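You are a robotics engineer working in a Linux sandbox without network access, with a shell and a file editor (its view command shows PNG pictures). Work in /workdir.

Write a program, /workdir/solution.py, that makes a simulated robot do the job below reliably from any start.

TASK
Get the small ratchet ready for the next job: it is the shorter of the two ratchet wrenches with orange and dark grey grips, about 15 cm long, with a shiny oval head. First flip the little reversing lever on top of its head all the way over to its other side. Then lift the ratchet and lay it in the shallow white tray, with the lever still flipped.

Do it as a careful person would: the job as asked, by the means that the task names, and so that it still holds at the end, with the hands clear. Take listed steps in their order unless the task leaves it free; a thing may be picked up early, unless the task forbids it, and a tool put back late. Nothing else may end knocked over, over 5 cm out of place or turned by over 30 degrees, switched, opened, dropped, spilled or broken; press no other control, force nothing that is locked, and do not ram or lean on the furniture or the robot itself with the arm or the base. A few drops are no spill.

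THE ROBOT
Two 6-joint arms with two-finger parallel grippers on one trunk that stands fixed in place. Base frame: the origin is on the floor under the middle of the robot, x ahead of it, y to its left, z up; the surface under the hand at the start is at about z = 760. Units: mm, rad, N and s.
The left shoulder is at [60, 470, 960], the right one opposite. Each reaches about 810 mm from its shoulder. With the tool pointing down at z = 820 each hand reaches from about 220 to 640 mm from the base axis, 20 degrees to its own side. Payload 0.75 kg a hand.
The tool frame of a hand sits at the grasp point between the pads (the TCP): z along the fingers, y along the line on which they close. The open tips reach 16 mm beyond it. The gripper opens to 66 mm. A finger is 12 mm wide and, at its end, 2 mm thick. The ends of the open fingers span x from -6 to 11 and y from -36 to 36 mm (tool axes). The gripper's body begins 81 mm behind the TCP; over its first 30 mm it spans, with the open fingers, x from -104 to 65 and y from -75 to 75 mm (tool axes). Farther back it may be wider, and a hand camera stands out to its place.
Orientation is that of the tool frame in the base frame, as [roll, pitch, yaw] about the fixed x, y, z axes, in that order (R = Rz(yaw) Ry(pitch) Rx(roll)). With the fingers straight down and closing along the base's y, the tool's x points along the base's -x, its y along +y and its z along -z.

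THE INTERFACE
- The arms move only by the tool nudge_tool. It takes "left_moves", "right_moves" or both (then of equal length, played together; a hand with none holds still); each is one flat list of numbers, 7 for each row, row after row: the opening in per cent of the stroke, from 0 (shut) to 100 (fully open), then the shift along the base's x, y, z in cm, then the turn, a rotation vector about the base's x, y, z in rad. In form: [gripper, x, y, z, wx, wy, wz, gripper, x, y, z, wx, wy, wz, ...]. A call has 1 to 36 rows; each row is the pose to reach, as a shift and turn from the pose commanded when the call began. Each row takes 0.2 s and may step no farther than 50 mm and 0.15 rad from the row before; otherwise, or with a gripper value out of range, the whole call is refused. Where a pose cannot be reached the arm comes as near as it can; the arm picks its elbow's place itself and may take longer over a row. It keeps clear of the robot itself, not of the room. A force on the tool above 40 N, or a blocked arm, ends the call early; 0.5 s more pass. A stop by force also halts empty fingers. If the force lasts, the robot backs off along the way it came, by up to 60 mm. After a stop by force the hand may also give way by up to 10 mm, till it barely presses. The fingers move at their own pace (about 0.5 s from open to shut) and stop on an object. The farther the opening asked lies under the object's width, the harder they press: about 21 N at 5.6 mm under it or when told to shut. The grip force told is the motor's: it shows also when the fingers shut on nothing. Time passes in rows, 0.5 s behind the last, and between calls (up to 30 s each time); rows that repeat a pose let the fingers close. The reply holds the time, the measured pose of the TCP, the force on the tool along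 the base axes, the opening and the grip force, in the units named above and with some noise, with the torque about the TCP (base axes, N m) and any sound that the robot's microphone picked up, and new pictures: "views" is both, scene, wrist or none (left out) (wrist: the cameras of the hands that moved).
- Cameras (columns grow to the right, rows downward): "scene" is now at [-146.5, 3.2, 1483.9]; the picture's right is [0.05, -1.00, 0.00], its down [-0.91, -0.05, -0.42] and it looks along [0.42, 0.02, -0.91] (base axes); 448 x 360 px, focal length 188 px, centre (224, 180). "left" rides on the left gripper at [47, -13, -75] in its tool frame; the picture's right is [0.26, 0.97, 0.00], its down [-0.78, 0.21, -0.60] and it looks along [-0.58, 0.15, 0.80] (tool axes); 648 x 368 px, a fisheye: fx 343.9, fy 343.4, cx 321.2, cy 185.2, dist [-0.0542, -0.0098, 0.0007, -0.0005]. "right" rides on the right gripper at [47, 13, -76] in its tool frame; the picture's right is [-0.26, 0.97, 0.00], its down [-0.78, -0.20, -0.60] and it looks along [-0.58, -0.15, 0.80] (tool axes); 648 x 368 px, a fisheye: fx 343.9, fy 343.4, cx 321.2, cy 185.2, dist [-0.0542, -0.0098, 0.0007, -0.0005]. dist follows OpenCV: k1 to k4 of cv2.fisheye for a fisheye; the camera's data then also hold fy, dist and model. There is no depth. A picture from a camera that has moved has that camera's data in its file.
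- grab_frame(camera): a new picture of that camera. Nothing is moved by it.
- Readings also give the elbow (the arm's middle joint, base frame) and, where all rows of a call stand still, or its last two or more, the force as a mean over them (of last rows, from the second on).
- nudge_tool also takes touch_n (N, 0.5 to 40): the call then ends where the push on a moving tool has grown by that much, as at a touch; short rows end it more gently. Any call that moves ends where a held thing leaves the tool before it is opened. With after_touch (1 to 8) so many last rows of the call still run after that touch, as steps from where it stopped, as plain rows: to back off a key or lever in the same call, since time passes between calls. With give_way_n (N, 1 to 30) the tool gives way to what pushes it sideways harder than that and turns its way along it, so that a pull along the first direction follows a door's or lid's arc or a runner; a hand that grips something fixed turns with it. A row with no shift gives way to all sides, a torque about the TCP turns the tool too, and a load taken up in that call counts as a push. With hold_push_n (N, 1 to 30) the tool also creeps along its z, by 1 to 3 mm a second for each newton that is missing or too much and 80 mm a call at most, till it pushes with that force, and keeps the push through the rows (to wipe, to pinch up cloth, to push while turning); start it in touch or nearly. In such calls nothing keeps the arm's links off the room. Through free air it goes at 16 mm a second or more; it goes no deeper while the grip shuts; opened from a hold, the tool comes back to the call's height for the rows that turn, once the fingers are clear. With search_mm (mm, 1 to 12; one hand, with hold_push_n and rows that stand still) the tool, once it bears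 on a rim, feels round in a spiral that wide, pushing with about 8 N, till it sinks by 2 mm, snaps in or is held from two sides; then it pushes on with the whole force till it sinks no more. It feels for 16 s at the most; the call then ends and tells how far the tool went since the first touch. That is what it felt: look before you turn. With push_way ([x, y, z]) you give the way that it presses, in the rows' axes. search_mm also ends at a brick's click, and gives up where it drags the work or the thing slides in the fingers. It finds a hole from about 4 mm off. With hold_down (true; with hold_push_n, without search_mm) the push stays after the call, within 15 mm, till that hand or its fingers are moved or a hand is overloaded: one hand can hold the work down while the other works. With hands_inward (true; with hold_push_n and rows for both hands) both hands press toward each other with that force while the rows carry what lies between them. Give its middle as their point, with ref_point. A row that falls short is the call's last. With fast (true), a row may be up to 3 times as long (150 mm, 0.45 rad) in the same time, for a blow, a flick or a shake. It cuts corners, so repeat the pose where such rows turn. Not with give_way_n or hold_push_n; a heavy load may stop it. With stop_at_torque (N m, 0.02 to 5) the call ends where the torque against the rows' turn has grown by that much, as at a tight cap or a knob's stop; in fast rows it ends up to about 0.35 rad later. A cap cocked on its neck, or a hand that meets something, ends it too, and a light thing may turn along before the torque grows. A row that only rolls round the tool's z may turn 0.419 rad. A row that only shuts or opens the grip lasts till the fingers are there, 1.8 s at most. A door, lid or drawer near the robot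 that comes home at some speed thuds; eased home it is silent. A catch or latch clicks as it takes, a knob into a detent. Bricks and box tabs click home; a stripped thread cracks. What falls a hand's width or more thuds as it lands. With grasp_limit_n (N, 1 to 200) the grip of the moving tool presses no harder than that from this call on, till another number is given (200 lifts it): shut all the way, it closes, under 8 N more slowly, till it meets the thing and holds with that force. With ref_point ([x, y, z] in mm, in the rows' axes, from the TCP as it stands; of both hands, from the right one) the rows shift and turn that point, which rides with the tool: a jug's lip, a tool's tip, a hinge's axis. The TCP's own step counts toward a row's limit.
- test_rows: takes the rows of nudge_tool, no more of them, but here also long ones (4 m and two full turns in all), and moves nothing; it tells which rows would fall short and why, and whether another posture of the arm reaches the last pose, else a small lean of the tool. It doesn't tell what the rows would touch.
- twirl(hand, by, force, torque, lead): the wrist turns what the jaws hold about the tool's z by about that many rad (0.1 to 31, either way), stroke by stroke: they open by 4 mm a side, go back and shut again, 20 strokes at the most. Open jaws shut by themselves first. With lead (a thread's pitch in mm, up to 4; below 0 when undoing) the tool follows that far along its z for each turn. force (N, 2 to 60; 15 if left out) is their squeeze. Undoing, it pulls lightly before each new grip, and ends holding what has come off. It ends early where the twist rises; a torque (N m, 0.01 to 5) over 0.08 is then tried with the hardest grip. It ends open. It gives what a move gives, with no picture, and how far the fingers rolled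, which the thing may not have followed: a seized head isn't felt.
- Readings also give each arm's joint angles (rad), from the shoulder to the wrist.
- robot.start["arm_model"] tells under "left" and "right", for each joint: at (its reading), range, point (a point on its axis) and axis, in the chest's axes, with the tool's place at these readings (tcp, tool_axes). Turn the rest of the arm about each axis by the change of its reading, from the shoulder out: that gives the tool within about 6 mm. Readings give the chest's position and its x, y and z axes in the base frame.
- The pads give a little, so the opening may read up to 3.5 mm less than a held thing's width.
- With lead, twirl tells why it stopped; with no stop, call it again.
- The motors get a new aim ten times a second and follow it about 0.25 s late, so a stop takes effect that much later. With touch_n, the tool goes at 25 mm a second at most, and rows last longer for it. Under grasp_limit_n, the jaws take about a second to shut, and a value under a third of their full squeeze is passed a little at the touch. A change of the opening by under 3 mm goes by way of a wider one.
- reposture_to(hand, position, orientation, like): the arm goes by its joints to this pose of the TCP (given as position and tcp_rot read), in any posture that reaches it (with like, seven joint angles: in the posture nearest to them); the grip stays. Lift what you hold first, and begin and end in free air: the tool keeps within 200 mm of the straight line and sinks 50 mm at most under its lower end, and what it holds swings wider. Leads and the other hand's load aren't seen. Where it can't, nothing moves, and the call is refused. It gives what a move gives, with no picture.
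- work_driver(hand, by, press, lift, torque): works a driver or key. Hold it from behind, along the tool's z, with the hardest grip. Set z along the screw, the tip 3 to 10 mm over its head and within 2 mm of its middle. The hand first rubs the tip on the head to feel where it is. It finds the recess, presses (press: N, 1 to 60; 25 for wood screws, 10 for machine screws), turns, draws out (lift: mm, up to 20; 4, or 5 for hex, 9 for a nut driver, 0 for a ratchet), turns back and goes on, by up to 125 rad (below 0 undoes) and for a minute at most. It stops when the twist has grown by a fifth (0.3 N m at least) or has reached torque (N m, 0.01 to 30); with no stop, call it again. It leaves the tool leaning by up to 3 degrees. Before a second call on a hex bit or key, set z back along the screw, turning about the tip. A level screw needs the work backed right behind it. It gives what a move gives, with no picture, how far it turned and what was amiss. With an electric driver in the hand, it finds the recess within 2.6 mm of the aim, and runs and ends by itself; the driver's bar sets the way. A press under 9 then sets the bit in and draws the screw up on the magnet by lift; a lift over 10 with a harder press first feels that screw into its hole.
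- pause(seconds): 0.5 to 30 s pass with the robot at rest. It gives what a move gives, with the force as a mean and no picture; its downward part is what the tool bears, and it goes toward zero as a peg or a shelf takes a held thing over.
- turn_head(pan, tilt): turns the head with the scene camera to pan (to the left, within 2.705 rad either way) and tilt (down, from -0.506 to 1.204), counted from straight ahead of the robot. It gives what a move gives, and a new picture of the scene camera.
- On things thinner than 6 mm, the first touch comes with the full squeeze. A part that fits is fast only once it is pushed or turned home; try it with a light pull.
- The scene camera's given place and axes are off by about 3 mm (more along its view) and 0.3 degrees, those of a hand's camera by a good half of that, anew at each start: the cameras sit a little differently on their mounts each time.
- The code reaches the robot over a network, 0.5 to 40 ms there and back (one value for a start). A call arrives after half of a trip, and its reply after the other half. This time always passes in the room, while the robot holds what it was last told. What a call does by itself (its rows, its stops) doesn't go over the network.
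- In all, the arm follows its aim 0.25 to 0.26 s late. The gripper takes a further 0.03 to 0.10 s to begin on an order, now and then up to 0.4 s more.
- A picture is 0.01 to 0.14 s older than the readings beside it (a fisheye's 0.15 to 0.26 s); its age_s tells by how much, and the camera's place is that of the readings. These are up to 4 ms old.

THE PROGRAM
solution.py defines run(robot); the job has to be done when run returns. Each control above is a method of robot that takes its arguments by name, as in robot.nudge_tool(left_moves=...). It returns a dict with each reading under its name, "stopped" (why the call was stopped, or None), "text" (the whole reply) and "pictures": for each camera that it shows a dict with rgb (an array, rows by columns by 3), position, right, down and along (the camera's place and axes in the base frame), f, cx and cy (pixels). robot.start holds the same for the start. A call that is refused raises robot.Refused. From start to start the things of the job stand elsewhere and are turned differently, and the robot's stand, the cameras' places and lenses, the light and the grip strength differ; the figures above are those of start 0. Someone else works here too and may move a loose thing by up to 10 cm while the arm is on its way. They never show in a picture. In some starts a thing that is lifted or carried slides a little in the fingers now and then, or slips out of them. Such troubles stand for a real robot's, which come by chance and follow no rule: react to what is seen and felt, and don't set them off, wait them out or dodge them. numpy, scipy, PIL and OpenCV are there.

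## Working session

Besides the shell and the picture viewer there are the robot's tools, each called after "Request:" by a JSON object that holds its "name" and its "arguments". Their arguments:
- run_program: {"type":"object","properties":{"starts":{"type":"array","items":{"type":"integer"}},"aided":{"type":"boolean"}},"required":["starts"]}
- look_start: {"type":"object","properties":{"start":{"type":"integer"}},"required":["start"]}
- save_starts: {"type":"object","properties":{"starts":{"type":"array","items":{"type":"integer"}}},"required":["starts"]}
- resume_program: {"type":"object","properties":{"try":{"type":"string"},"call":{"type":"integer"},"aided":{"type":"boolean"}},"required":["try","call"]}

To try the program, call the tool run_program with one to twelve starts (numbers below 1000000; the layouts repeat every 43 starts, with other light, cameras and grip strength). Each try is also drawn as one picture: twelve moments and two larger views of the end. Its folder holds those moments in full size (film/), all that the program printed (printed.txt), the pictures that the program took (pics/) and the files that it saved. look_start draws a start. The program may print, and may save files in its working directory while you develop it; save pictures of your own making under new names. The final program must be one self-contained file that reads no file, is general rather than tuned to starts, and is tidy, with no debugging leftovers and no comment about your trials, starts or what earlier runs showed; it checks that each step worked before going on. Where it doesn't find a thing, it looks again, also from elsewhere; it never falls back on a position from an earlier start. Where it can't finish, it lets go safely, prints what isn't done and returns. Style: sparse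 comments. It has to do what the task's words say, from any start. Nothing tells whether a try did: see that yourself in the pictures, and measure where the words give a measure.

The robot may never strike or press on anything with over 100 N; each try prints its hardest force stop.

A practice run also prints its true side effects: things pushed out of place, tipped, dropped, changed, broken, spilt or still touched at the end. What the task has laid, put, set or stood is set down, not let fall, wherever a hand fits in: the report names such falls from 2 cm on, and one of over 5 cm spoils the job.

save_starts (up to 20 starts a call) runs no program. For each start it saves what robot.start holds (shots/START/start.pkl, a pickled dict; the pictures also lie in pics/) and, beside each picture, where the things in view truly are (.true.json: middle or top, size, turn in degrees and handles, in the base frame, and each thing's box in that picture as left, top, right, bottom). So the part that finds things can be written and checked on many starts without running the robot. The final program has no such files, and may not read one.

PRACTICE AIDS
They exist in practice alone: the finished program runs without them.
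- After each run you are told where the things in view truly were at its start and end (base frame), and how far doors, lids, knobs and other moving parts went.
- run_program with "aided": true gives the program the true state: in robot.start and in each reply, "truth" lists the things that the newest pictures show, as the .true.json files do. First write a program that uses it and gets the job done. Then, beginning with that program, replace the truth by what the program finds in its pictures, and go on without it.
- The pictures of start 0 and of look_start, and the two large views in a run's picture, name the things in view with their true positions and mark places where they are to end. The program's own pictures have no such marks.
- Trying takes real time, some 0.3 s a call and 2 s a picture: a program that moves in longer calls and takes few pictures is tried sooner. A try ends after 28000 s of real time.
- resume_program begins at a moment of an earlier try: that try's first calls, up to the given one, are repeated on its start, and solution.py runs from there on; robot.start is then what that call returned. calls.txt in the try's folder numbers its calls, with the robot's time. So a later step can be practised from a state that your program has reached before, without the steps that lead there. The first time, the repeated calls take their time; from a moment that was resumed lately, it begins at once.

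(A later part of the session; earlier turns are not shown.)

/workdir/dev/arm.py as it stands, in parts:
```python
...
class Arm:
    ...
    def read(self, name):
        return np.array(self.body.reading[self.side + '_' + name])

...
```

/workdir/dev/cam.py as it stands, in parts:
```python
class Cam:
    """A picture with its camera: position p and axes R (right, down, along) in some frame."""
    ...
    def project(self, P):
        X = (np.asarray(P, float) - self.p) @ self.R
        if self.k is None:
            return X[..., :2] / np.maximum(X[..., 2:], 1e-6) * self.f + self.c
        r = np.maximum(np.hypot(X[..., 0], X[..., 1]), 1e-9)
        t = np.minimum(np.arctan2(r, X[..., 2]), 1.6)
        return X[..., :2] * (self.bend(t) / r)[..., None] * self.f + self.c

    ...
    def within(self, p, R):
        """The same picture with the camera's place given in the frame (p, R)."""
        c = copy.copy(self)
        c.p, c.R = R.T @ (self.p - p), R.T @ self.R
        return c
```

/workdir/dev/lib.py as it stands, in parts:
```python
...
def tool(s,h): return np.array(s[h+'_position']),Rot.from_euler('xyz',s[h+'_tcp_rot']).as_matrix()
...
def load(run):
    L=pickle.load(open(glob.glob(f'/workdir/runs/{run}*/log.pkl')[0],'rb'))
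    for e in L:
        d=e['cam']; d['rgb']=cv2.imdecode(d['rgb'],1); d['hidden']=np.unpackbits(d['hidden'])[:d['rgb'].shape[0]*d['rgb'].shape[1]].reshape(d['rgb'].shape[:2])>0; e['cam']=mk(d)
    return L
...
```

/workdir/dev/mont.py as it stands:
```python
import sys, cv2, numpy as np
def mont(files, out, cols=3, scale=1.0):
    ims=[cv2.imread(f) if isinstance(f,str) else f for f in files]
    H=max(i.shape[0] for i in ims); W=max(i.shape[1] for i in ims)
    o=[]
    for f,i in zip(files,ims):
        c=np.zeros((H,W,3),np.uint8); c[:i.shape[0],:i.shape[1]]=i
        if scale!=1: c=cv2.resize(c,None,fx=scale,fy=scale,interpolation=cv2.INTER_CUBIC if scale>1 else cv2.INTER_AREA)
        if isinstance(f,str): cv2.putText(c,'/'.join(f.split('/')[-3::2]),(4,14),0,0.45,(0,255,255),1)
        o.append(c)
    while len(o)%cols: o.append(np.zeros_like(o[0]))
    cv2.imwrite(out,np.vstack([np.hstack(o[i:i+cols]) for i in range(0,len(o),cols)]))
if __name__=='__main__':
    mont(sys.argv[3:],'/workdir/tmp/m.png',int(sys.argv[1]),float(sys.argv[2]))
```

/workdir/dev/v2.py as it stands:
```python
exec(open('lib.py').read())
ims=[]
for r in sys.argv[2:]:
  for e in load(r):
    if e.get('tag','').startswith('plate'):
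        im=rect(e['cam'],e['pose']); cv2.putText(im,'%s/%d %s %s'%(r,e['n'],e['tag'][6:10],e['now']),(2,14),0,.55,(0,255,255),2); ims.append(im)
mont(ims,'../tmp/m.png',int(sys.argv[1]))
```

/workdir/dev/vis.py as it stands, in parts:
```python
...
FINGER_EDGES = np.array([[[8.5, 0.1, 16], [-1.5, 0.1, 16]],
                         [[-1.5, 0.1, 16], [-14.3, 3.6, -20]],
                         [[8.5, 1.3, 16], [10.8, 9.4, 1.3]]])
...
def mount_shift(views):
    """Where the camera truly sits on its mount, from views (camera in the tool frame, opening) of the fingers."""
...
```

Request:
{"name": "run_program", "arguments": {"starts": [0,11,2], "aided": true}}

```text
start 0: the program ran to its end; ended at 108 s after 91 calls; force stops 0; side effects: none; picture: runs/019_start0/film.png
truly, at the start (base frame, mm): small ratchet middle [260.0, 73.0, 771.0], turned -114.0 degrees; spares tray top [323.0, -128.0, 763.0], turned -125.0 degrees; spares tray middle [323.0, -128.0, 771.0], turned -125.0 degrees; spinner handle middle [585.0, 306.0, 772.0], turned 100.0 degrees; worn sealing ring middle [592.0, 372.0, 769.0], turned -90.0 degrees; reducer cover middle [596.0, 371.0, 766.0], turned -90.0 degrees; bit case catch middle [606.0, -55.0, 785.0], turned to -0.0 degrees (shut 0.0, open 25.0); long spline bit middle [568.0, 129.0, 774.0], turned -102.0 degrees; long spline bit middle [583.0, 125.0, 774.0], turned -102.0 degrees; big ratchet middle [663.0, 206.0, 778.0], turned 177.0 degrees; long hex bit middle [598.0, 123.0, 774.0], turned -102.0 degrees; small socket middle [667.0, 319.0, 766.0], turned 100.0 degrees; star bit socket middle [294.0, 122.0, 791.0], turned -114.0 degrees; reducer body middle [597.0, 462.0, 783.0], turned -90.0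 degrees; small ratchet drive middle [288.0, 125.0, 779.0], turned to 0.0 degrees (shut 0.0, open 360.0); sheet of squared paper middle [652.0, 416.0, 760.0], its own corners [[549.0, 581.0, 760.0], [549.0, 251.0, 760.0], [755.0, 251.0, 760.0], [755.0, 581.0, 760.0]], 100% lying open
truly, at the end (base frame, mm): small ratchet reverse lever middle [337.0, -77.0, 769.0], turned to 25.0 degrees (shut -25.0, open 25.0); small ratchet middle [317.0, -116.0, 775.0], turned -123.0 degrees; spares tray top [323.0, -129.0, 763.0], turned -125.0 degrees; spares tray middle [323.0, -129.0, 771.0], turned -125.0 degrees; spinner handle middle [585.0, 306.0, 772.0], turned 100.0 degrees; loose bolt middle [537.0, -387.0, 768.0], turned 68.0 degrees; loose bolt middle [531.0, -412.0, 768.0], turned -21.0 degrees; star bit socket middle [361.0, -74.0, 794.0], turned -123.0 degrees; small ratchet drive middle [354.0, -70.0, 783.0], turned to -0.0 degrees (shut 0.0, open 360.0); loose bolt middle [562.0, -423.0, 768.0], turned 13.0 degrees; loose bolt middle [533.0, -479.0, 768.0], turned -33.0 degrees; loose bolt middle [556.0, -451.0, 768.0], turned 111.0 degrees; bolt tray middle [560.0, -430.0, 770.0], turned -88.0 degrees; worn sealing ring middle [592.0, 372.0, 769.0], turned -90.0 degrees; reducer cover middle [596.0, 371.0, 766.0], turned -90.0 degrees; loose bolt middle [586.0, -388.0, 768.0], turned -86.0 degrees
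truly, parts that move: bit case catch turns from 0 (shut) to 25 (open) degrees: -0 at the start, -0 to -0 on the way, -0 at the end; small ratchet drive turns from 0 (shut) to 360 (open) degrees: 0 at the start, 0 to 0 on the way, -0 at the end; bit case lid turns from 0 (shut) to 180 (open) degrees: 180 at the start, 180 to 180 on the way, 180 at the end; pressure screw turns from 0 (shut) to 720 (open) degrees: 0 at the start, 0 to 0 on the way, 0 at the end; small ratchet reverse lever turns from -25 (shut) to 25 (open) degrees: -25 at the start, -25 to 25 on the way, 25 at the end; small ratchet release button slides from 0 (shut) to 3 (open) mm: -0 at the start, -0 to -0 on the way, -0 at the end
 0.] [-0.3  0.2  0.7]
[34] plate 0.94 side -1.79 corner [-29.5 -15.7  80.4] tilt [12.9  2.2] w 36.3 lever -25.0 at [382.8  -4.5 919.7]
[36] plate 0.97 side -1.58 corner [-26.4 -16.8  43.6] tilt [17.7 -0.6] w 36.3 lever -25.0 at [384.9  -6.1 919.9]
[39] plate 0.95 side -2.19 corner [ -3.1 -12.4  22. ] tilt [19.7  0.6] w 36.3 lever -25.0 at [384.3  -6.4 920.1]
[41] plate 0.94 side -2.03 corner [ 3.7 -9.4 13.4] tilt [18.7  0.8] w 36.3 lever -25.0 at [383.8  -7.  920.2]
[44] plate 0.95 side -1.97 corner [  5.7 -10.1   6.4] tilt [17.7  1.3] w 36.3 lever -25.0 at [384.   -7.4 920.2]
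[49] plate 0.92 side -1.61 corner [  5.3 -10.6   1.1] tilt [16.4  1.4] w 36.3 lever -25.0 at [384.3  -7.4 920.1]
[53] plate 0.90 side -1.34 corner [5.9 1.8 2.7] tilt [16.   2.4] w 4.5 lever -18.3 at [385.1  -8.  917.9]
[56] plate 0.96 side -1.22 corner [ -5.4 -20.9  22.5] tilt [17.8  1.2] w 36.4 lever -18.5 at [384.9  -7.5 917.6]
[56] pushed False out -1.4 over 2.7 evidence -1.22
[59] plate 0.94 side -2.42 corner [  5.1 -10.3  13.3] tilt [19.6  0.9] w 36.4 lever -25.0 at [385.3  -7.7 917.3]
[62] plate 0.92 side -2.32 corner [ 5.7 -9.2  6.3] tilt [18.7  1. ] w 36.4 lever -25.0 at [385.2  -7.8 917.8]
[66] plate 0.92 side -1.87 corner [  5.4 -10.4   0.3] tilt [17.5  1.1] w 36.4 lever -25.0 at [385.   -7.8 917.5]
[67]    > heard: click
[69] plate 0.90 side 1.73 corner [ 6.9  0.7 -0. ] tilt [18.1  4.6] w 8.8 lever 25.0 at [385.4  -8.2 915.3]
[72] plate 0.97 side 1.37 corner [ -3.1 -11.4  21.1] tilt [19.6  3.1] w 35.9 lever 25.0 at [385.7  -7.  915.1]
[72] pushed True out -0.2 over -0.1 evidence 1.37
[77] held 0.94 right shank in tool [ 4.2  1.3 14. ] X [56.9  1.4 -7. ] roll -24 at [ 273.3 -180.   881. ] true [263.0, -188.0, 891.0] lever 25.0
[77] tray match 1.50
[77] tray [ 327.1 -134.   780.6] yaw 59.2 tilt [-0.  -0.1] true None
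[79] held 0.95 right shank in tool [ 4.   1.  14.8] X [56.8  1.6 -7.3] roll -21 at [ 279.1 -186.1  840. ] true [269.0, -195.0, 849.0] lever 25.0
[79] tray match 1.46
[79] tray [ 322.9 -131.6  778.1] yaw 59.5 tilt [-0.1 -0.3] true None
[82] touch True left -6.0 [ 0.1  1.1 -1.1]
[82] down right shank in tool [ 4.   1.  14.8] X [56.8  1.6 -7.3] roll -45 at [ 319.1 -107.3  764.1] true [269.0, -195.0, 849.0] lever 25.0
[87]   spot [ 309.6 -150.3  777. ] overlap 0.89 height -7 pitch 0.01
[87]   spot [ 309.6 -150.3  777. ] overlap 0.67 height -25 pitch 0.01
[87] tray match 1.66
[87] in tray [ 78.5  16.3  -7.6 -65.3   9.6  -8.4] roll -33
end t 107.8 calls 91 pictures 25

start 11: the program ran to its end; ended at 115 s after 96 calls; force stops 0; side effects: none; picture: runs/019_start11/film.png
truly, at the start (base frame, mm): small ratchet middle [451.0, 146.0, 771.0], turned 174.0 degrees; spares tray top [311.0, -17.0, 763.0], turned -109.0 degrees; spares tray middle [311.0, -17.0, 771.0], turned -109.0 degrees; long spline bit middle [568.0, 228.0, 774.0], turned -102.0 degrees; long spline bit middle [583.0, 225.0, 774.0], turned -102.0 degrees; spinner handle middle [585.0, 406.0, 772.0], turned 100.0 degrees; long hex bit middle [598.0, 223.0, 774.0], turned -102.0 degrees; long hex bit middle [614.0, 219.0, 774.0], turned -102.0 degrees; loose bolt middle [537.0, -287.0, 768.0], turned 68.0 degrees; big ratchet middle [663.0, 306.0, 778.0], turned 177.0 degrees; long star bit middle [651.0, 211.0, 774.0], turned -102.0 degrees; loose bolt middle [586.0, -288.0, 768.0], turned -86.0 degrees; worn sealing ring middle [592.0, 472.0, 769.0], turned -90.0 degrees; bit case middle [657.0, 216.0, 770.0], turned -102.0 degrees; reducer cover middle [596.0, 471.0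, 766.0], turned -90.0 degrees; long star bit middle [668.0, 208.0, 774.0], turned -102.0 degrees
truly, at the end (base frame, mm): small ratchet middle [310.0, -26.0, 775.0], turned 68.0 degrees; spares tray top [304.0, -12.0, 763.0], turned -110.0 degrees; loose bolt middle [530.0, -313.0, 768.0], turned -21.0 degrees; loose bolt middle [533.0, -379.0, 768.0], turned -33.0 degrees; loose bolt middle [556.0, -351.0, 768.0], turned 111.0 degrees; loose bolt middle [562.0, -323.0, 768.0], turned 13.0 degrees; bolt tray middle [560.0, -330.0, 770.0], turned -88.0 degrees; star bit socket middle [274.0, -75.0, 794.0], turned 68.0 degrees; spinner handle middle [585.0, 406.0, 772.0], turned 100.0 degrees; small ratchet drive middle [282.0, -78.0, 783.0], turned to -0.0 degrees (shut 0.0, open 360.0); loose bolt middle [584.0, -341.0, 768.0], turned -37.0 degrees; loose bolt middle [584.0, -381.0, 768.0], turned 115.0 degrees; long spline bit middle [568.0, 228.0, 774.0], turned -102.0 degrees; long spline bit middle [583.0, 225.0, 774.0], turned -102.0 degrees; long hex bit middle [598.0, 223.0, 774.0], turned -102.0 degrees; reducer cover middle [596.0, 471.0, 766.0], turned -90.0 degrees
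truly, parts that move: bit case lid turns from 0 (shut) to 180 (open) degrees: 180 at the start, 180 to 180 on the way, 180 at the end; bit case catch turns from 0 (shut) to 25 (open) degrees: -0 at the start, -0 to -0 on the way, -0 at the end; small ratchet drive turns from 0 (shut) to 360 (open) degrees: 0 at the start, 0 to 0 on the way, -0 at the end; test pump slides from 0 (shut) to 55 (open) mm: -0 at the start, -0 to -0 on the way, -0 at the end; small ratchet reverse lever turns from -25 (shut) to 25 (open) degrees: -25 at the start, -25 to 25 on the way, 25 at the end; small ratchet release button slides from 0 (shut) to 3 (open) mm: -0 at the start, -0 to -0 on the way, -0 at the end
8.2  13.4 -74.4] [0. 0. 0.] [ 5.2  2.5 -8. ] [1.1 0.  2.4] [-5.4 -2.7 -3.2]
[33] plate 0.91 side 0.42 corner [-72.8 -52.2  63.2] tilt [20.4  4.2] w 36.2 lever -25.0 at [314.4 -13.8 925.1]
[36] plate 0.95 side -0.79 corner [-26.2 -22.9  42.9] tilt [19.7  0.1] w 36.2 lever -25.0 at [310.  -13.4 927.4]
[39] plate 0.96 side -0.93 corner [ -4.7 -18.5  25.1] tilt [18.8 -0.3] w 36.2 lever -25.0 at [308.8 -11.6 927.9]
[42] plate 0.95 side -1.62 corner [  6.9 -10.7  12.3] tilt [18.9 -0.1] w 36.2 lever -25.0 at [308.1 -11.  928.8]
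[47] plate 0.95 side -1.65 corner [  6.2 -10.8   6.8] tilt [18.1 -1.1] w 36.2 lever -25.0 at [308.1 -11.  930. ]
[52] plate 0.94 side -2.08 corner [ 5.5 -9.8  1.7] tilt [17.  -1.8] w 36.2 lever -25.0 at [307.7 -10.5 930.8]
[56] plate 0.93 side -1.13 corner [6.8 5.9 2.9] tilt [17.4 -2.3] w 5.8 lever -25.0 at [307.  -10.2 931.1]
[59] plate 0.81 side -1.06 corner [  8.  -10.5  22.1] tilt [19.6 -0. ] w 35.7 lever -25.0 at [307.2 -10.8 931.1]
[59] pushed False out -5.5 over 3.0 evidence -1.06
[62] plate 0.95 side -1.30 corner [ 1.3 -9.6 12.5] tilt [17.5 -0.2] w 35.7 lever -25.0 at [307.9 -10.8 931.6]
[67] plate 0.95 side -1.06 corner [ 7.5 -9.7  7.1] tilt [19.1 -0.9] w 35.7 lever -25.0 at [307.8 -10.4 932.7]
[71] plate 0.93 side -2.19 corner [ 6.9 -9.9  0.7] tilt [18.4 -2.1] w 35.7 lever -25.0 at [308.2 -10.2 933.8]
[73]    > heard: click
[75] plate 0.92 side 0.83 corner [8.3 1.6 1.3] tilt [19.5  0.5] w 6.5 lever 25.0 at [305.2 -10.6 933.7]
[78] plate 0.95 side 2.06 corner [  1.7 -10.4  19.7] tilt [18.7  1.4] w 36.2 lever 25.0 at [305.7 -11.5 933.2]
[78] pushed True out -1.0 over 1.2 evidence 2.06
[82] held 0.96 left shank in tool [1.6 0.4 7.5] X [57.3  1.2  0.7] roll -24 at [355.3  61.2 875.2] true [359.0, 72.0, 880.0] lever 25.0
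[82] tray match 1.51
[82] tray [310.6 -10.6 782.1] yaw 74.0 tilt [0. 0.] true None
[84] held 0.96 left shank in tool [1.7 0.3 7.1] X [57.3  1.3  1.3] roll -27 at [340.9  53.6 843.6] true [344.0, 64.0, 847.0] lever 25.0
[84] tray match 1.47
[84] tray [305.2  -9.4 781.1] yaw 67.9 tilt [-0.   0.1] true None
[87] touch True left -1.9 [-1.8  5.4 -1.5]
[87] down left shank in tool [1.7 0.3 7.1] X [57.3  1.3  1.3] roll -51 at [316.7 -31.5 771.3] true [344.0, 64.0, 847.0] lever 25.0
[92]   spot [306.3  -3.  777. ] overlap 0.92 height 2 pitch -0.08
[92]   spot [306.3  -3.  777. ] overlap 0.73 height -16 pitch 0.05
[92] tray match 1.66
[92] in tray [-84.2 -10.3  -2.3  59.5 -11.9 -10.7] roll -29
end t 114.8 calls 96 pictures 25

start 2: the program ran to its end; ended at 112 s after 93 calls; force stops 0; side effects: none; picture: runs/019_start2/film.png
truly, at the start (base frame, mm): small ratchet middle [293.0, 14.0, 771.0], turned -160.0 degrees; spares tray top [404.0, -169.0, 763.0], turned -81.0 degrees; spares tray middle [404.0, -169.0, 771.0], turned -81.0 degrees; star bit socket middle [353.0, 25.0, 791.0], turned -160.0 degrees; small ratchet drive middle [350.0, 31.0, 779.0], turned to 0.0 degrees (shut 0.0, open 360.0); long spline bit middle [568.0, 129.0, 774.0], turned -102.0 degrees; long spline bit middle [583.0, 125.0, 774.0], turned -102.0 degrees; long hex bit middle [598.0, 123.0, 774.0], turned -102.0 degrees; long hex bit middle [614.0, 119.0, 774.0], turned -102.0 degrees; spinner handle middle [585.0, 306.0, 772.0], turned 100.0 degrees; long star bit middle [651.0, 111.0, 774.0], turned -102.0 degrees; big ratchet middle [663.0, 206.0, 778.0], turned 177.0 degrees; bolt tray middle [560.0, -430.0, 770.0], turned -88.0 degrees; bit case middle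 [656.0, 116.0, 770.0], turned -102.0 degrees; long star bit middle [668.0, 108.0, 774.0], turned -102.0 degrees; bit case lid middle [632.0, 2.0, 772.0], turned to 180.0 degrees (shut 0.0, open 180.0)
truly, at the end (base frame, mm): small ratchet reverse lever middle [379.0, -126.0, 769.0], turned to 25.0 degrees (shut -25.0, open 25.0); small ratchet middle [390.0, -169.0, 775.0], turned -82.0 degrees; spares tray top [409.0, -167.0, 763.0], turned -81.0 degrees; spares tray middle [409.0, -167.0, 771.0], turned -81.0 degrees; spinner handle middle [585.0, 306.0, 772.0], turned 100.0 degrees; loose bolt middle [531.0, -412.0, 768.0], turned -21.0 degrees; loose bolt middle [537.0, -387.0, 768.0], turned 68.0 degrees; star bit socket middle [396.0, -108.0, 794.0], turned -82.0 degrees; small ratchet drive middle [387.0, -109.0, 783.0], turned to -0.0 degrees (shut 0.0, open 360.0); small ratchet release button middle [378.0, -111.0, 770.0], slid to -0.0 (shut 0.0, open 3.0); loose bolt middle [562.0, -423.0, 768.0], turned 13.0 degrees; loose bolt middle [533.0, -479.0, 768.0], turned -33.0 degrees; loose bolt middle [556.0, -451.0, 768.0], turned 111.0 degrees; bolt tray middle [560.0, -430.0, 770.0], turned -88.0 degrees; reducer cover middle [596.0, 371.0, 766.0], turned -90.0 degrees; loose bolt middle [586.0, -388.0, 768.0], turned -86.0 degrees
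truly, parts that move: small ratchet drive turns from 0 (shut) to 360 (open) degrees: 0 at the start, 0 to 0 on the way, -0 at the end; bit case lid turns from 0 (shut) to 180 (open) degrees: 180 at the start, 180 to 180 on the way, 180 at the end; pressure screw turns from 0 (shut) to 720 (open) degrees: 0 at the start, 0 to 0 on the way, 0 at the end; test pump slides from 0 (shut) to 55 (open) mm: -0 at the start, -0 to -0 on the way, -0 at the end; vent valve turns from 0 (shut) to 90 (open) degrees: 0 at the start, 0 to 0 on the way, 0 at the end; bit case catch turns from 0 (shut) to 25 (open) degrees: -0 at the start, -0 to -0 on the way, -0 at the end; small ratchet reverse lever turns from -25 (shut) to 25 (open) degrees: -25 at the start, -25 to 25 on the way, 25 at the end; small ratchet release button slides from 0 (shut) to 3 (open) mm: -0 at the start, -0 to -0 on the way, -0 at the end
-1.01 corner [-43.6 -15.5  61.4] tilt [19.3  5.9] w 36.1 lever -25.0 at [381.    9.7 922. ]
[34] plate 0.99 side -1.66 corner [-28.1 -19.8  42.5] tilt [17.9  0.3] w 36.1 lever -25.0 at [379.9   9.4 920.4]
[37] plate 0.98 side -2.60 corner [ -4.4 -13.7  22.7] tilt [19.   0.2] w 36.1 lever -25.0 at [379.4   9.8 919. ]
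[40] plate 0.97 side -3.01 corner [  6.3 -10.6  12. ] tilt [18.5  1.1] w 36.1 lever -25.0 at [379.1   9.9 918. ]
[43] plate 0.95 side -3.12 corner [  5.5 -10.4   7.1] tilt [17.4  1.4] w 36.1 lever -25.0 at [378.9   9.5 917.8]
[48] plate 0.94 side -3.07 corner [  5.3 -10.2   1.4] tilt [16.5  1.2] w 36.1 lever -25.0 at [379.    9.7 917.3]
[52] plate 0.95 side -1.62 corner [4.8 3.5 3.7] tilt [17.1 -1.2] w 3.9 lever -16.2 at [378.8   8.6 916. ]
[55] plate 0.98 side -2.28 corner [-1.8 -8.  23.3] tilt [18.4 -0.9] w 35.8 lever -16.3 at [379.7   8.8 916.5]
[55] pushed False out -3.6 over 3.8 evidence -2.28
[57] plate 0.96 side -2.62 corner [  4.  -10.8  14.4] tilt [18.6 -0.4] w 35.8 lever -16.4 at [379.2   8.6 916.2]
[62] plate 0.95 side -2.56 corner [  4.6 -10.4   6.7] tilt [18.7  0.5] w 35.8 lever -16.5 at [378.6   8.5 915.4]
[67] plate 0.95 side -2.43 corner [  4.3 -10.5   0.6] tilt [17.4  0.8] w 35.8 lever -16.7 at [378.5   8.4 915.3]
[68]    > heard: click
[70] plate 0.94 side 1.58 corner [ 4.6 -0.4  0.7] tilt [18.1  4.5] w 8.6 lever 25.0 at [378.2   8.4 912.9]
[73] plate 0.98 side 0.75 corner [ -2.8 -14.1  20.1] tilt [19.1  1.1] w 36.5 lever 25.0 at [378.7   8.6 913.9]
[73] pushed True out 0.7 over 0.7 evidence 0.75
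[78] held 0.95 right shank in tool [ 0.4 -0.1  7.6] X [57.3  0.6 -2. ] roll -36 at [ 405.1 -247.6  883.1] true [408.0, -265.0, 887.0] lever 25.0
[78] tray match 1.28
[78] tray [ 400.7 -167.   783.5] yaw 100.5 tilt [-0.   0.1] true None
[80] held 0.96 right shank in tool [ 0.4 -0.1  8.3] X [57.2  0.4 -3.2] roll -29 at [ 403.4 -239.5  845.7] true [406.0, -257.0, 850.0] lever 25.0
[80] tray match 1.36
[80] tray [ 400.  -167.   782.9] yaw 100.9 tilt [-0.  0.] true None
[83] touch True left 13.0 [ 3.7  3.3 -2.8]
[84] touch True left -1.9 [9.2 6.7 1. ]
[84] down right shank in tool [ 0.4 -0.1  8.3] X [57.2  0.4 -3.2] roll -54 at [ 385.3 -152.   772.9] true [406.0, -257.0, 850.0] lever 25.0
[89]   spot [ 394.7 -189.1  777. ] overlap 0.95 height -2 pitch -0.07
[89]   spot [ 394.7 -189.1  777. ] overlap 0.62 height -16 pitch -0.06
[89] tray match 1.39
[89] in tray [ 73.3  18.2  -2.1 -70.4  17.7 -11. ] roll -36
end t 111.8 calls 93 pictures 25
```

```bash
cd /workdir; for s in 0 11 2; do echo == $s; head -32 runs/019_start$s/printed.txt | cut -c1-190 | grep -v "plate 0.9. side -"; done; cd dev; python3 v2.py 14 019_start0 019_start11 019_start2
```

```text
== 0
[3] tray match 1.64
[3] survey [ 329.9 -116.3  782. ] 220.0 [264.8  60.4 777. ] [524.7 308.8 777. ] [261.4  64.6 777. ] [528.4 309.7 777. ] [653.3 222.6 777. ] [746.7 354.7 777. ]
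[5]   spot [263.1  41.8 777. ] overlap 0.92 height -7 pitch 0.03
[5]   spot [263.1  41.8 777. ] overlap 0.75 height -32 pitch -0.00
[7]   spot [253.1  40.3 777. ] overlap 0.91 height -13 pitch 0.01
[7]   spot [253.1  40.3 777. ] overlap 0.77 height -34 pitch 0.06
[7] mid right shank in tool [-66.3  10.2  76.1] X [57.3 -1.2 -0.7] roll -28 at [267.1  83.9 757.2] true [260.0, 73.0, 771.0] lever None
[10] near 0.93 right shank in tool [-22.4  -1.5  26.3] X [57.3  0.5  0.1] roll -27 at [267.2  84.3 760.6] true [260.0, 73.0, 771.0] lever None
[13] touch True left 5.0 [ -5.  -11.1  -0.5]
[13] miss [ 3.  -0.9 -0.2]
[14] width 11.0
[17] held 0.94 right shank in tool [ 2.6  1.4 11. ] X [57.1  0.6 -4.3] roll -26 at [264.9  86.3 822. ] true [257.0, 73.0, 834.0] lever None
[17] stage ease 0.54
[23] held 0.92 right shank in tool [ 2.9  1.1 12.6] X [57.   1.3 -5.5] roll -102 at [338.5   0.1 907.2] true [341.0, -10.0, 914.0] lever None
[32] calibrate left [ 47.1 -12.1 -79.4] [ 0.3 -0.5 -1.1] [-2.   1.2  4.4] [0. 0. 0.] [-0.3  0.2  0.7]
[56] pushed False out -1.4 over 2.7 evidence -1.22
[67]    > heard: click
[69] plate 0.90 side 1.73 corner [ 6.9  0.7 -0. ] tilt [18.1  4.6] w 8.8 lever 25.0 at [385.4  -8.2 915.3]
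[72] plate 0.97 side 1.37 corner [ -3.1 -11.4  21.1] tilt [19.6  3.1] w 35.9 lever 25.0 at [385.7  -7.  915.1]
[72] pushed True out -0.2 over -0.1 evidence 1.37
[77] held 0.94 right shank in tool [ 4.2  1.3 14. ] X [56.9  1.4 -7. ] roll -24 at [ 273.3 -180.   881. ] true [263.0, -188.0, 891.0] lever 25.0
== 11
[3] tray match 1.76
[3] survey [318. -16. 782.] 220.0 [436.3 146.  777. ] [525.4 395.3 777. ] [653.2 310.6 777. ] [603.5 408.7 777. ] [437.4 146.8 777. ] [525.8 396.8 777. ] [597.8 408.8 777. ] [655.5 311.8 777
[5]   spot [415.5 140.7 777. ] overlap 0.90 height -6 pitch -0.05
[5]   spot [415.5 140.7 777. ] overlap 0.91 height -2 pitch -0.01
[7]   spot [419.2 149.4 777. ] overlap 0.92 height -8 pitch 0.00
[7]   spot [419.2 149.4 777. ] overlap 0.72 height -21 pitch -0.01
[7] mid left shank in tool [-73.7  10.5  71.9] X [57.3 -0.2 -0.4] roll -27 at [463.1 149.4 762.8] true [451.0, 146.0, 771.0] lever None
[10] near 0.96 left shank in tool [-21.4   0.1  30.2] X [57.3 -0.2 -0.5] roll -28 at [464.7 149.2 767.4] true [451.0, 146.0, 771.0] lever None
[12] touch True left 5.4 [-12.3   8.2   0.9]
[13] touch True left 4.3 [-3.   3.4  1.2]
[13] miss [2.7 0.8 0. ]
[14] width 10.8
[17] held 0.96 left shank in tool [1.5 0.9 9.9] X [57.3  0.4 -0.9] roll -31 at [466.9 149.9 825.6] true [452.0, 147.0, 830.0] lever None
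[17] stage ease 0.49
[22] held 0.95 left shank in tool [2.  0.5 9.9] X [57.3  0.8 -1. ] roll -89 at [338.5  -0.3 911.2] true [318.0, -1.0, 887.0] lever None
[31] calibrate right [ 48.2  13.4 -74.4] [0. 0. 0.] [ 5.2  2.5 -8. ] [1.1 0.  2.4] [-5.4 -2.7 -3.2]
[33] plate 0.91 side 0.42 corner [-72.8 -52.2  63.2] tilt [20.4  4.2] w 36.2 lever -25.0 at [314.4 -13.8 925.1]
[59] plate 0.81 side -1.06 corner [  8.  -10.5  22.1] tilt [19.6 -0. ] w 35.7 lever -25.0 at [307.2 -10.8 931.1]
[59] pushed False out -5.5 over 3.0 evidence -1.06
[73]    > heard: click
[75] plate 0.92 side 0.83 corner [8.3 1.6 1.3] tilt [19.5  0.5] w 6.5 lever 25.0 at [305.2 -10.6 933.7]
[78] plate 0.95 side 2.06 corner [  1.7 -10.4  19.7] tilt [18.7  1.4] w 36.2 lever 25.0 at [305.7 -11.5 933.2]
[78] pushed True out -1.0 over 1.2 evidence 2.06
== 2
[3] tray match 1.82
[3] survey [ 405.5 -166.3  782. ] 214.0 [274.9   3.2 777. ] [512.5 294.1 777. ] [588.9 305.5 777. ] [643.3 207.6 777. ] [725.5 336.4 777. ] [774.1 377.4 777. ] [273.7   4.8 777. ] [516.3 293
[5]   spot [266.7  11.4 777. ] overlap 0.76 height -18 pitch 0.03
[5]   spot [266.7  11.4 777. ] overlap 0.93 height 2 pitch -0.00
[7]   spot [268.4  10.8 777. ] overlap 0.92 height -1 pitch -0.04
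[7]   spot [268.4  10.8 777. ] overlap 0.63 height -8 pitch -0.09
[7] mid right shank in tool [-70.1  -0.8  65.7] X [57.3 -0.5  2.3] roll -28 at [302.8  28.4 771. ] true [293.0, 14.0, 771.0] lever None
[9] near 0.94 right shank in tool [-19.4  -4.6  35.2] X [57.3  0.4  1.6] roll -29 at [304.6  25.3 770.5] true [293.0, 14.0, 771.0] lever None
[11] touch True left 1.4 [ -5.9 -11.4  -1.5]
[11] miss [-0.2 -2.3  0. ]
[12] width 10.5
[15] held 0.95 right shank in tool [0.6 0.4 7.1] X [57.3  0.3  0.6] roll -31 at [303.9  27.  827. ] true [293.0, 18.0, 828.0] lever None
[15] stage ease 0.52
[20] held 0.95 right shank in tool [ 1.  -0.1  8.5] X [57.3  1.  -0.5] roll -105 at [338.2   1.  914.2] true [325.0, -1.0, 918.0] lever None
[29] calibrate left [ 46.3 -12.7 -74.8] [ 0.  -0.  -0.2] [-1.2  0.7  2.8] [-2.8  2.4  6.2] [-2.4  1.8  5.9]
[55] pushed False out -3.6 over 3.8 evidence -2.28
[68]    > heard: click
[70] plate 0.94 side 1.58 corner [ 4.6 -0.4  0.7] tilt [18.1  4.5] w 8.6 lever 25.0 at [378.2   8.4 912.9]
[73] plate 0.98 side 0.75 corner [ -2.8 -14.1  20.1] tilt [19.1  1.1] w 36.5 lever 25.0 at [378.7   8.6 913.9]
[73] pushed True out 0.7 over 0.7 evidence 0.75
[78] held 0.95 right shank in tool [ 0.4 -0.1  7.6] X [57.3  0.6 -2. ] roll -36 at [ 405.1 -247.6  883.1] true [408.0, -265.0, 887.0] lever 25.0
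```

View /workdir/tmp/m.png

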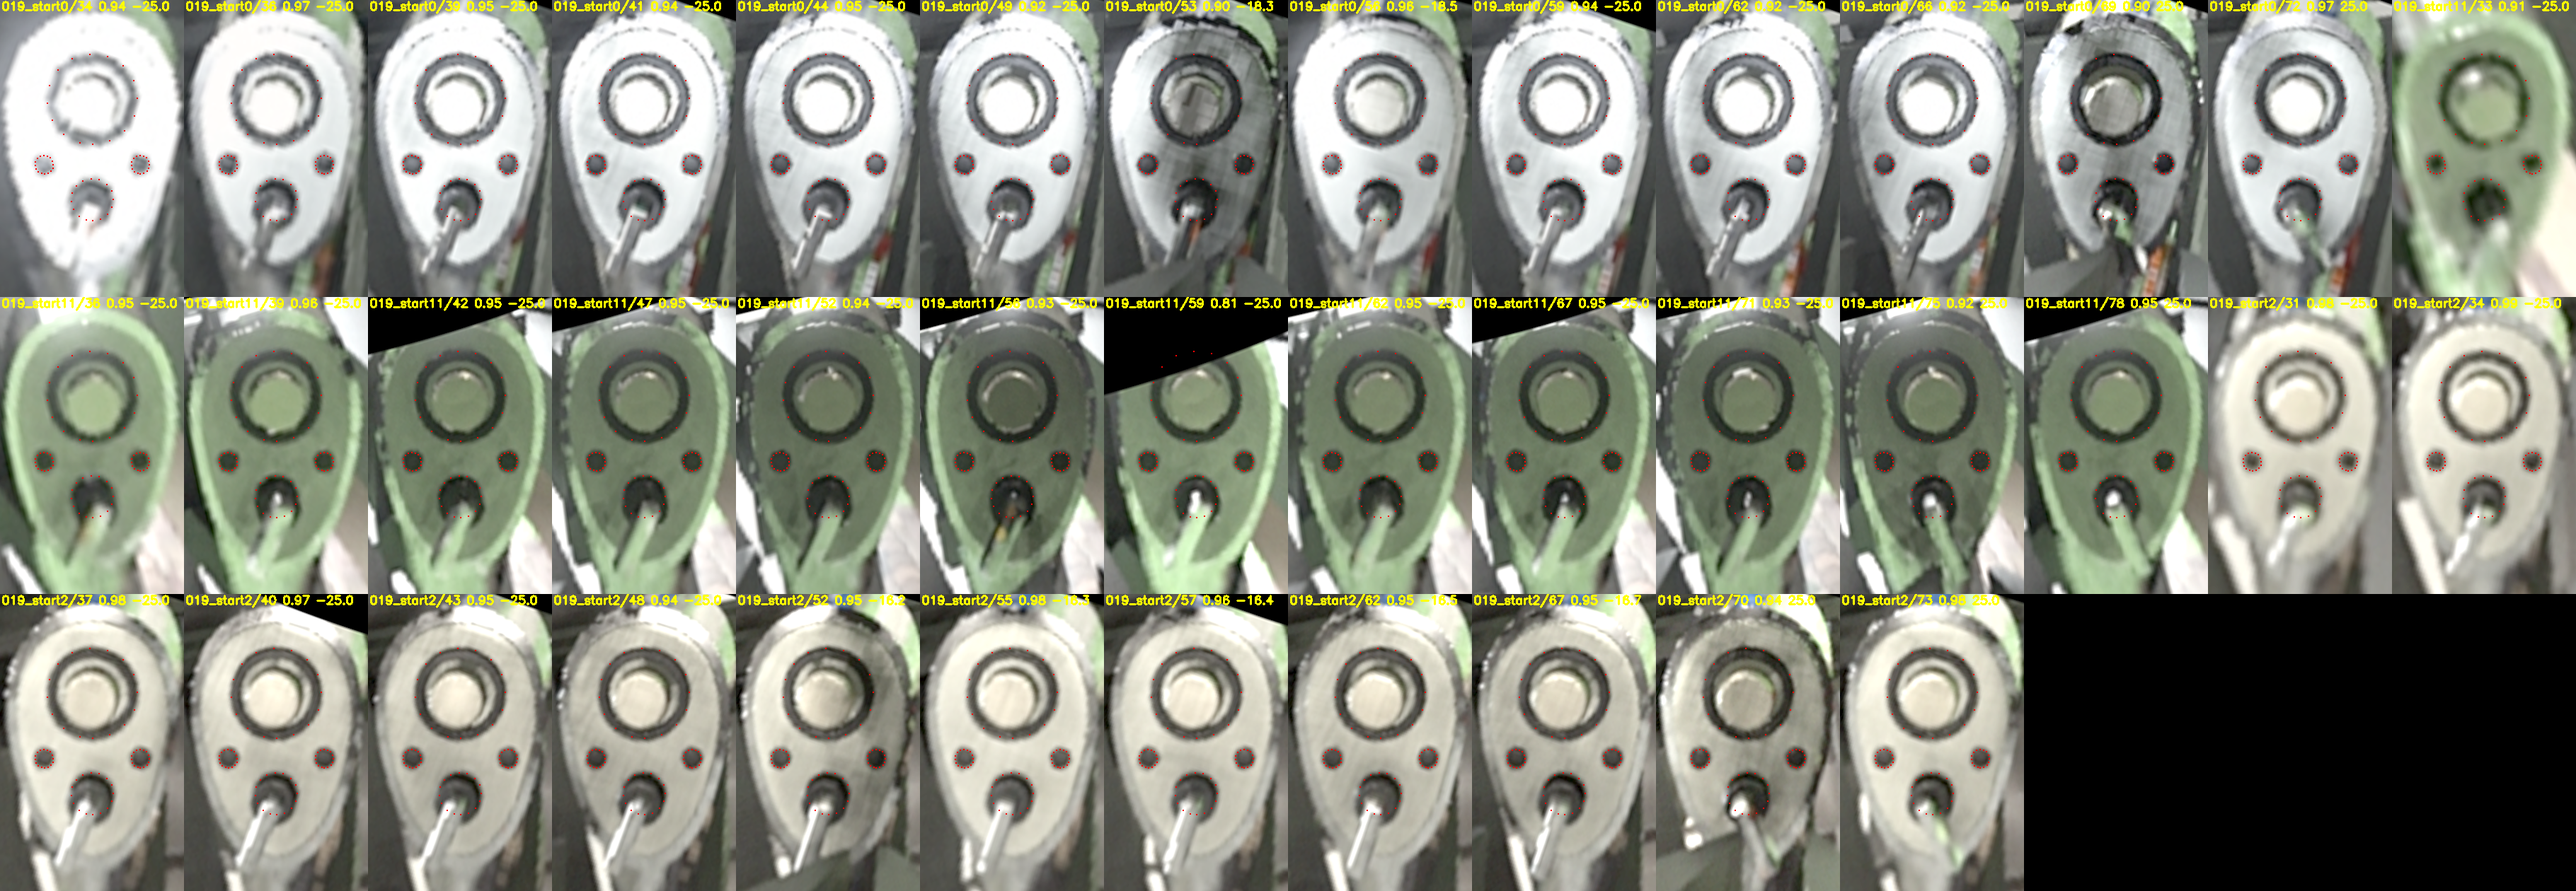

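```bash
cd /workdir/dev; cat > v3.py <<'E'
exec(open('lib.py').read())
def unpack(r): return {k: dict(p, rgb=cv2.imdecode(p['rgb'], 1)) for k, p in r['pictures'].items()}
ims=[]
for run,side,ns in (('019_start2','left',(25,27,29)),('019_start11','right',(27,29,31)),('019_start0','left',(28,30,32))):
    R=pickle.load(open(f'/workdir/runs/{run}/replies.pkl','rb'))
    mount=Cam(unpack(R[0])[side]).within(*tool(R[0],side))
    views=[(mount,66.,R[0][side+'_gripper_width'])]
    for n,o in zip(ns,(25,50,36)):
        c=Cam(unpack(R[n])[side]); c.p,c.R=mount.p,mount.R; views.append((c,o,R[n-1][side+'_gripper_width']))
    sh=mount_shift([v[:2] for v in views]); print(run,mount.p,sh@mount.R,[v[2] for v in views])
    for c,o,w in views:
        s1=mount_shift([(c,o)]); print('   ',o,s1@mount.R)
        im=np.clip((c.rgb[:,:,::-1]/255.)**.55*255,0,255).astype('u1'); im=cv2.resize(im,None,fx=2,fy=2,interpolation=cv2.INTER_CUBIC)
        for s,col in ((sh,(0,0,255)),(s1,(0,255,255))):
            for sd in (-1,1):
                for a,b in FINGER_EDGES:
                    P=(a+np.linspace(0,1,7)[:,None]*(b-a)+[0,o/2,0])*[1,sd,1]
                    for u in c.project(P-s): cv2.circle(im,tuple(np.round(u*2+.5).astype(int)),1,col,-1)
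        ims.append(im[140:540,300:1140])
mont(ims,'../tmp/m.png',3) if 0 else mont([ims[4*j+i] for i in range(4) for j in range(3)],'../tmp/m.png',3)
E
python3 v3.py
```

```text
019_start2 [ 47.35 -11.99 -74.16] [-1.  1.  0.] [66.1, 24.7, 50.0, 36.1]
    66.0 [-1.    1.12 -0.19]
    25 [-0.62  0.38  3.  ]
    50 [0.62 0.   6.94]
    36 [ 0.12 -0.25  6.37]
019_start11 [ 46.33  13.08 -75.18] [-0.13 -2.   -0.56] [66.2, 24.7, 49.9, 36.2]
    66.0 [-0.13 -2.   -0.56]
    25 [  1.    -1.75 -10.31]
    50 [-0.38 -4.25  0.75]
    36 [-1.38  4.63  0.38]
019_start0 [ 47.26 -12.39 -74.04] [ 0.25  3.38 -4.13] [65.8, 25.0, 49.9, 36.3]
    66.0 [-0.13  3.75 -5.25]
    25 [0.88 2.5  0.75]
    50 [ 0.25  3.38 -4.13]
    36 [ 0.37  3.25 -3.38]
```

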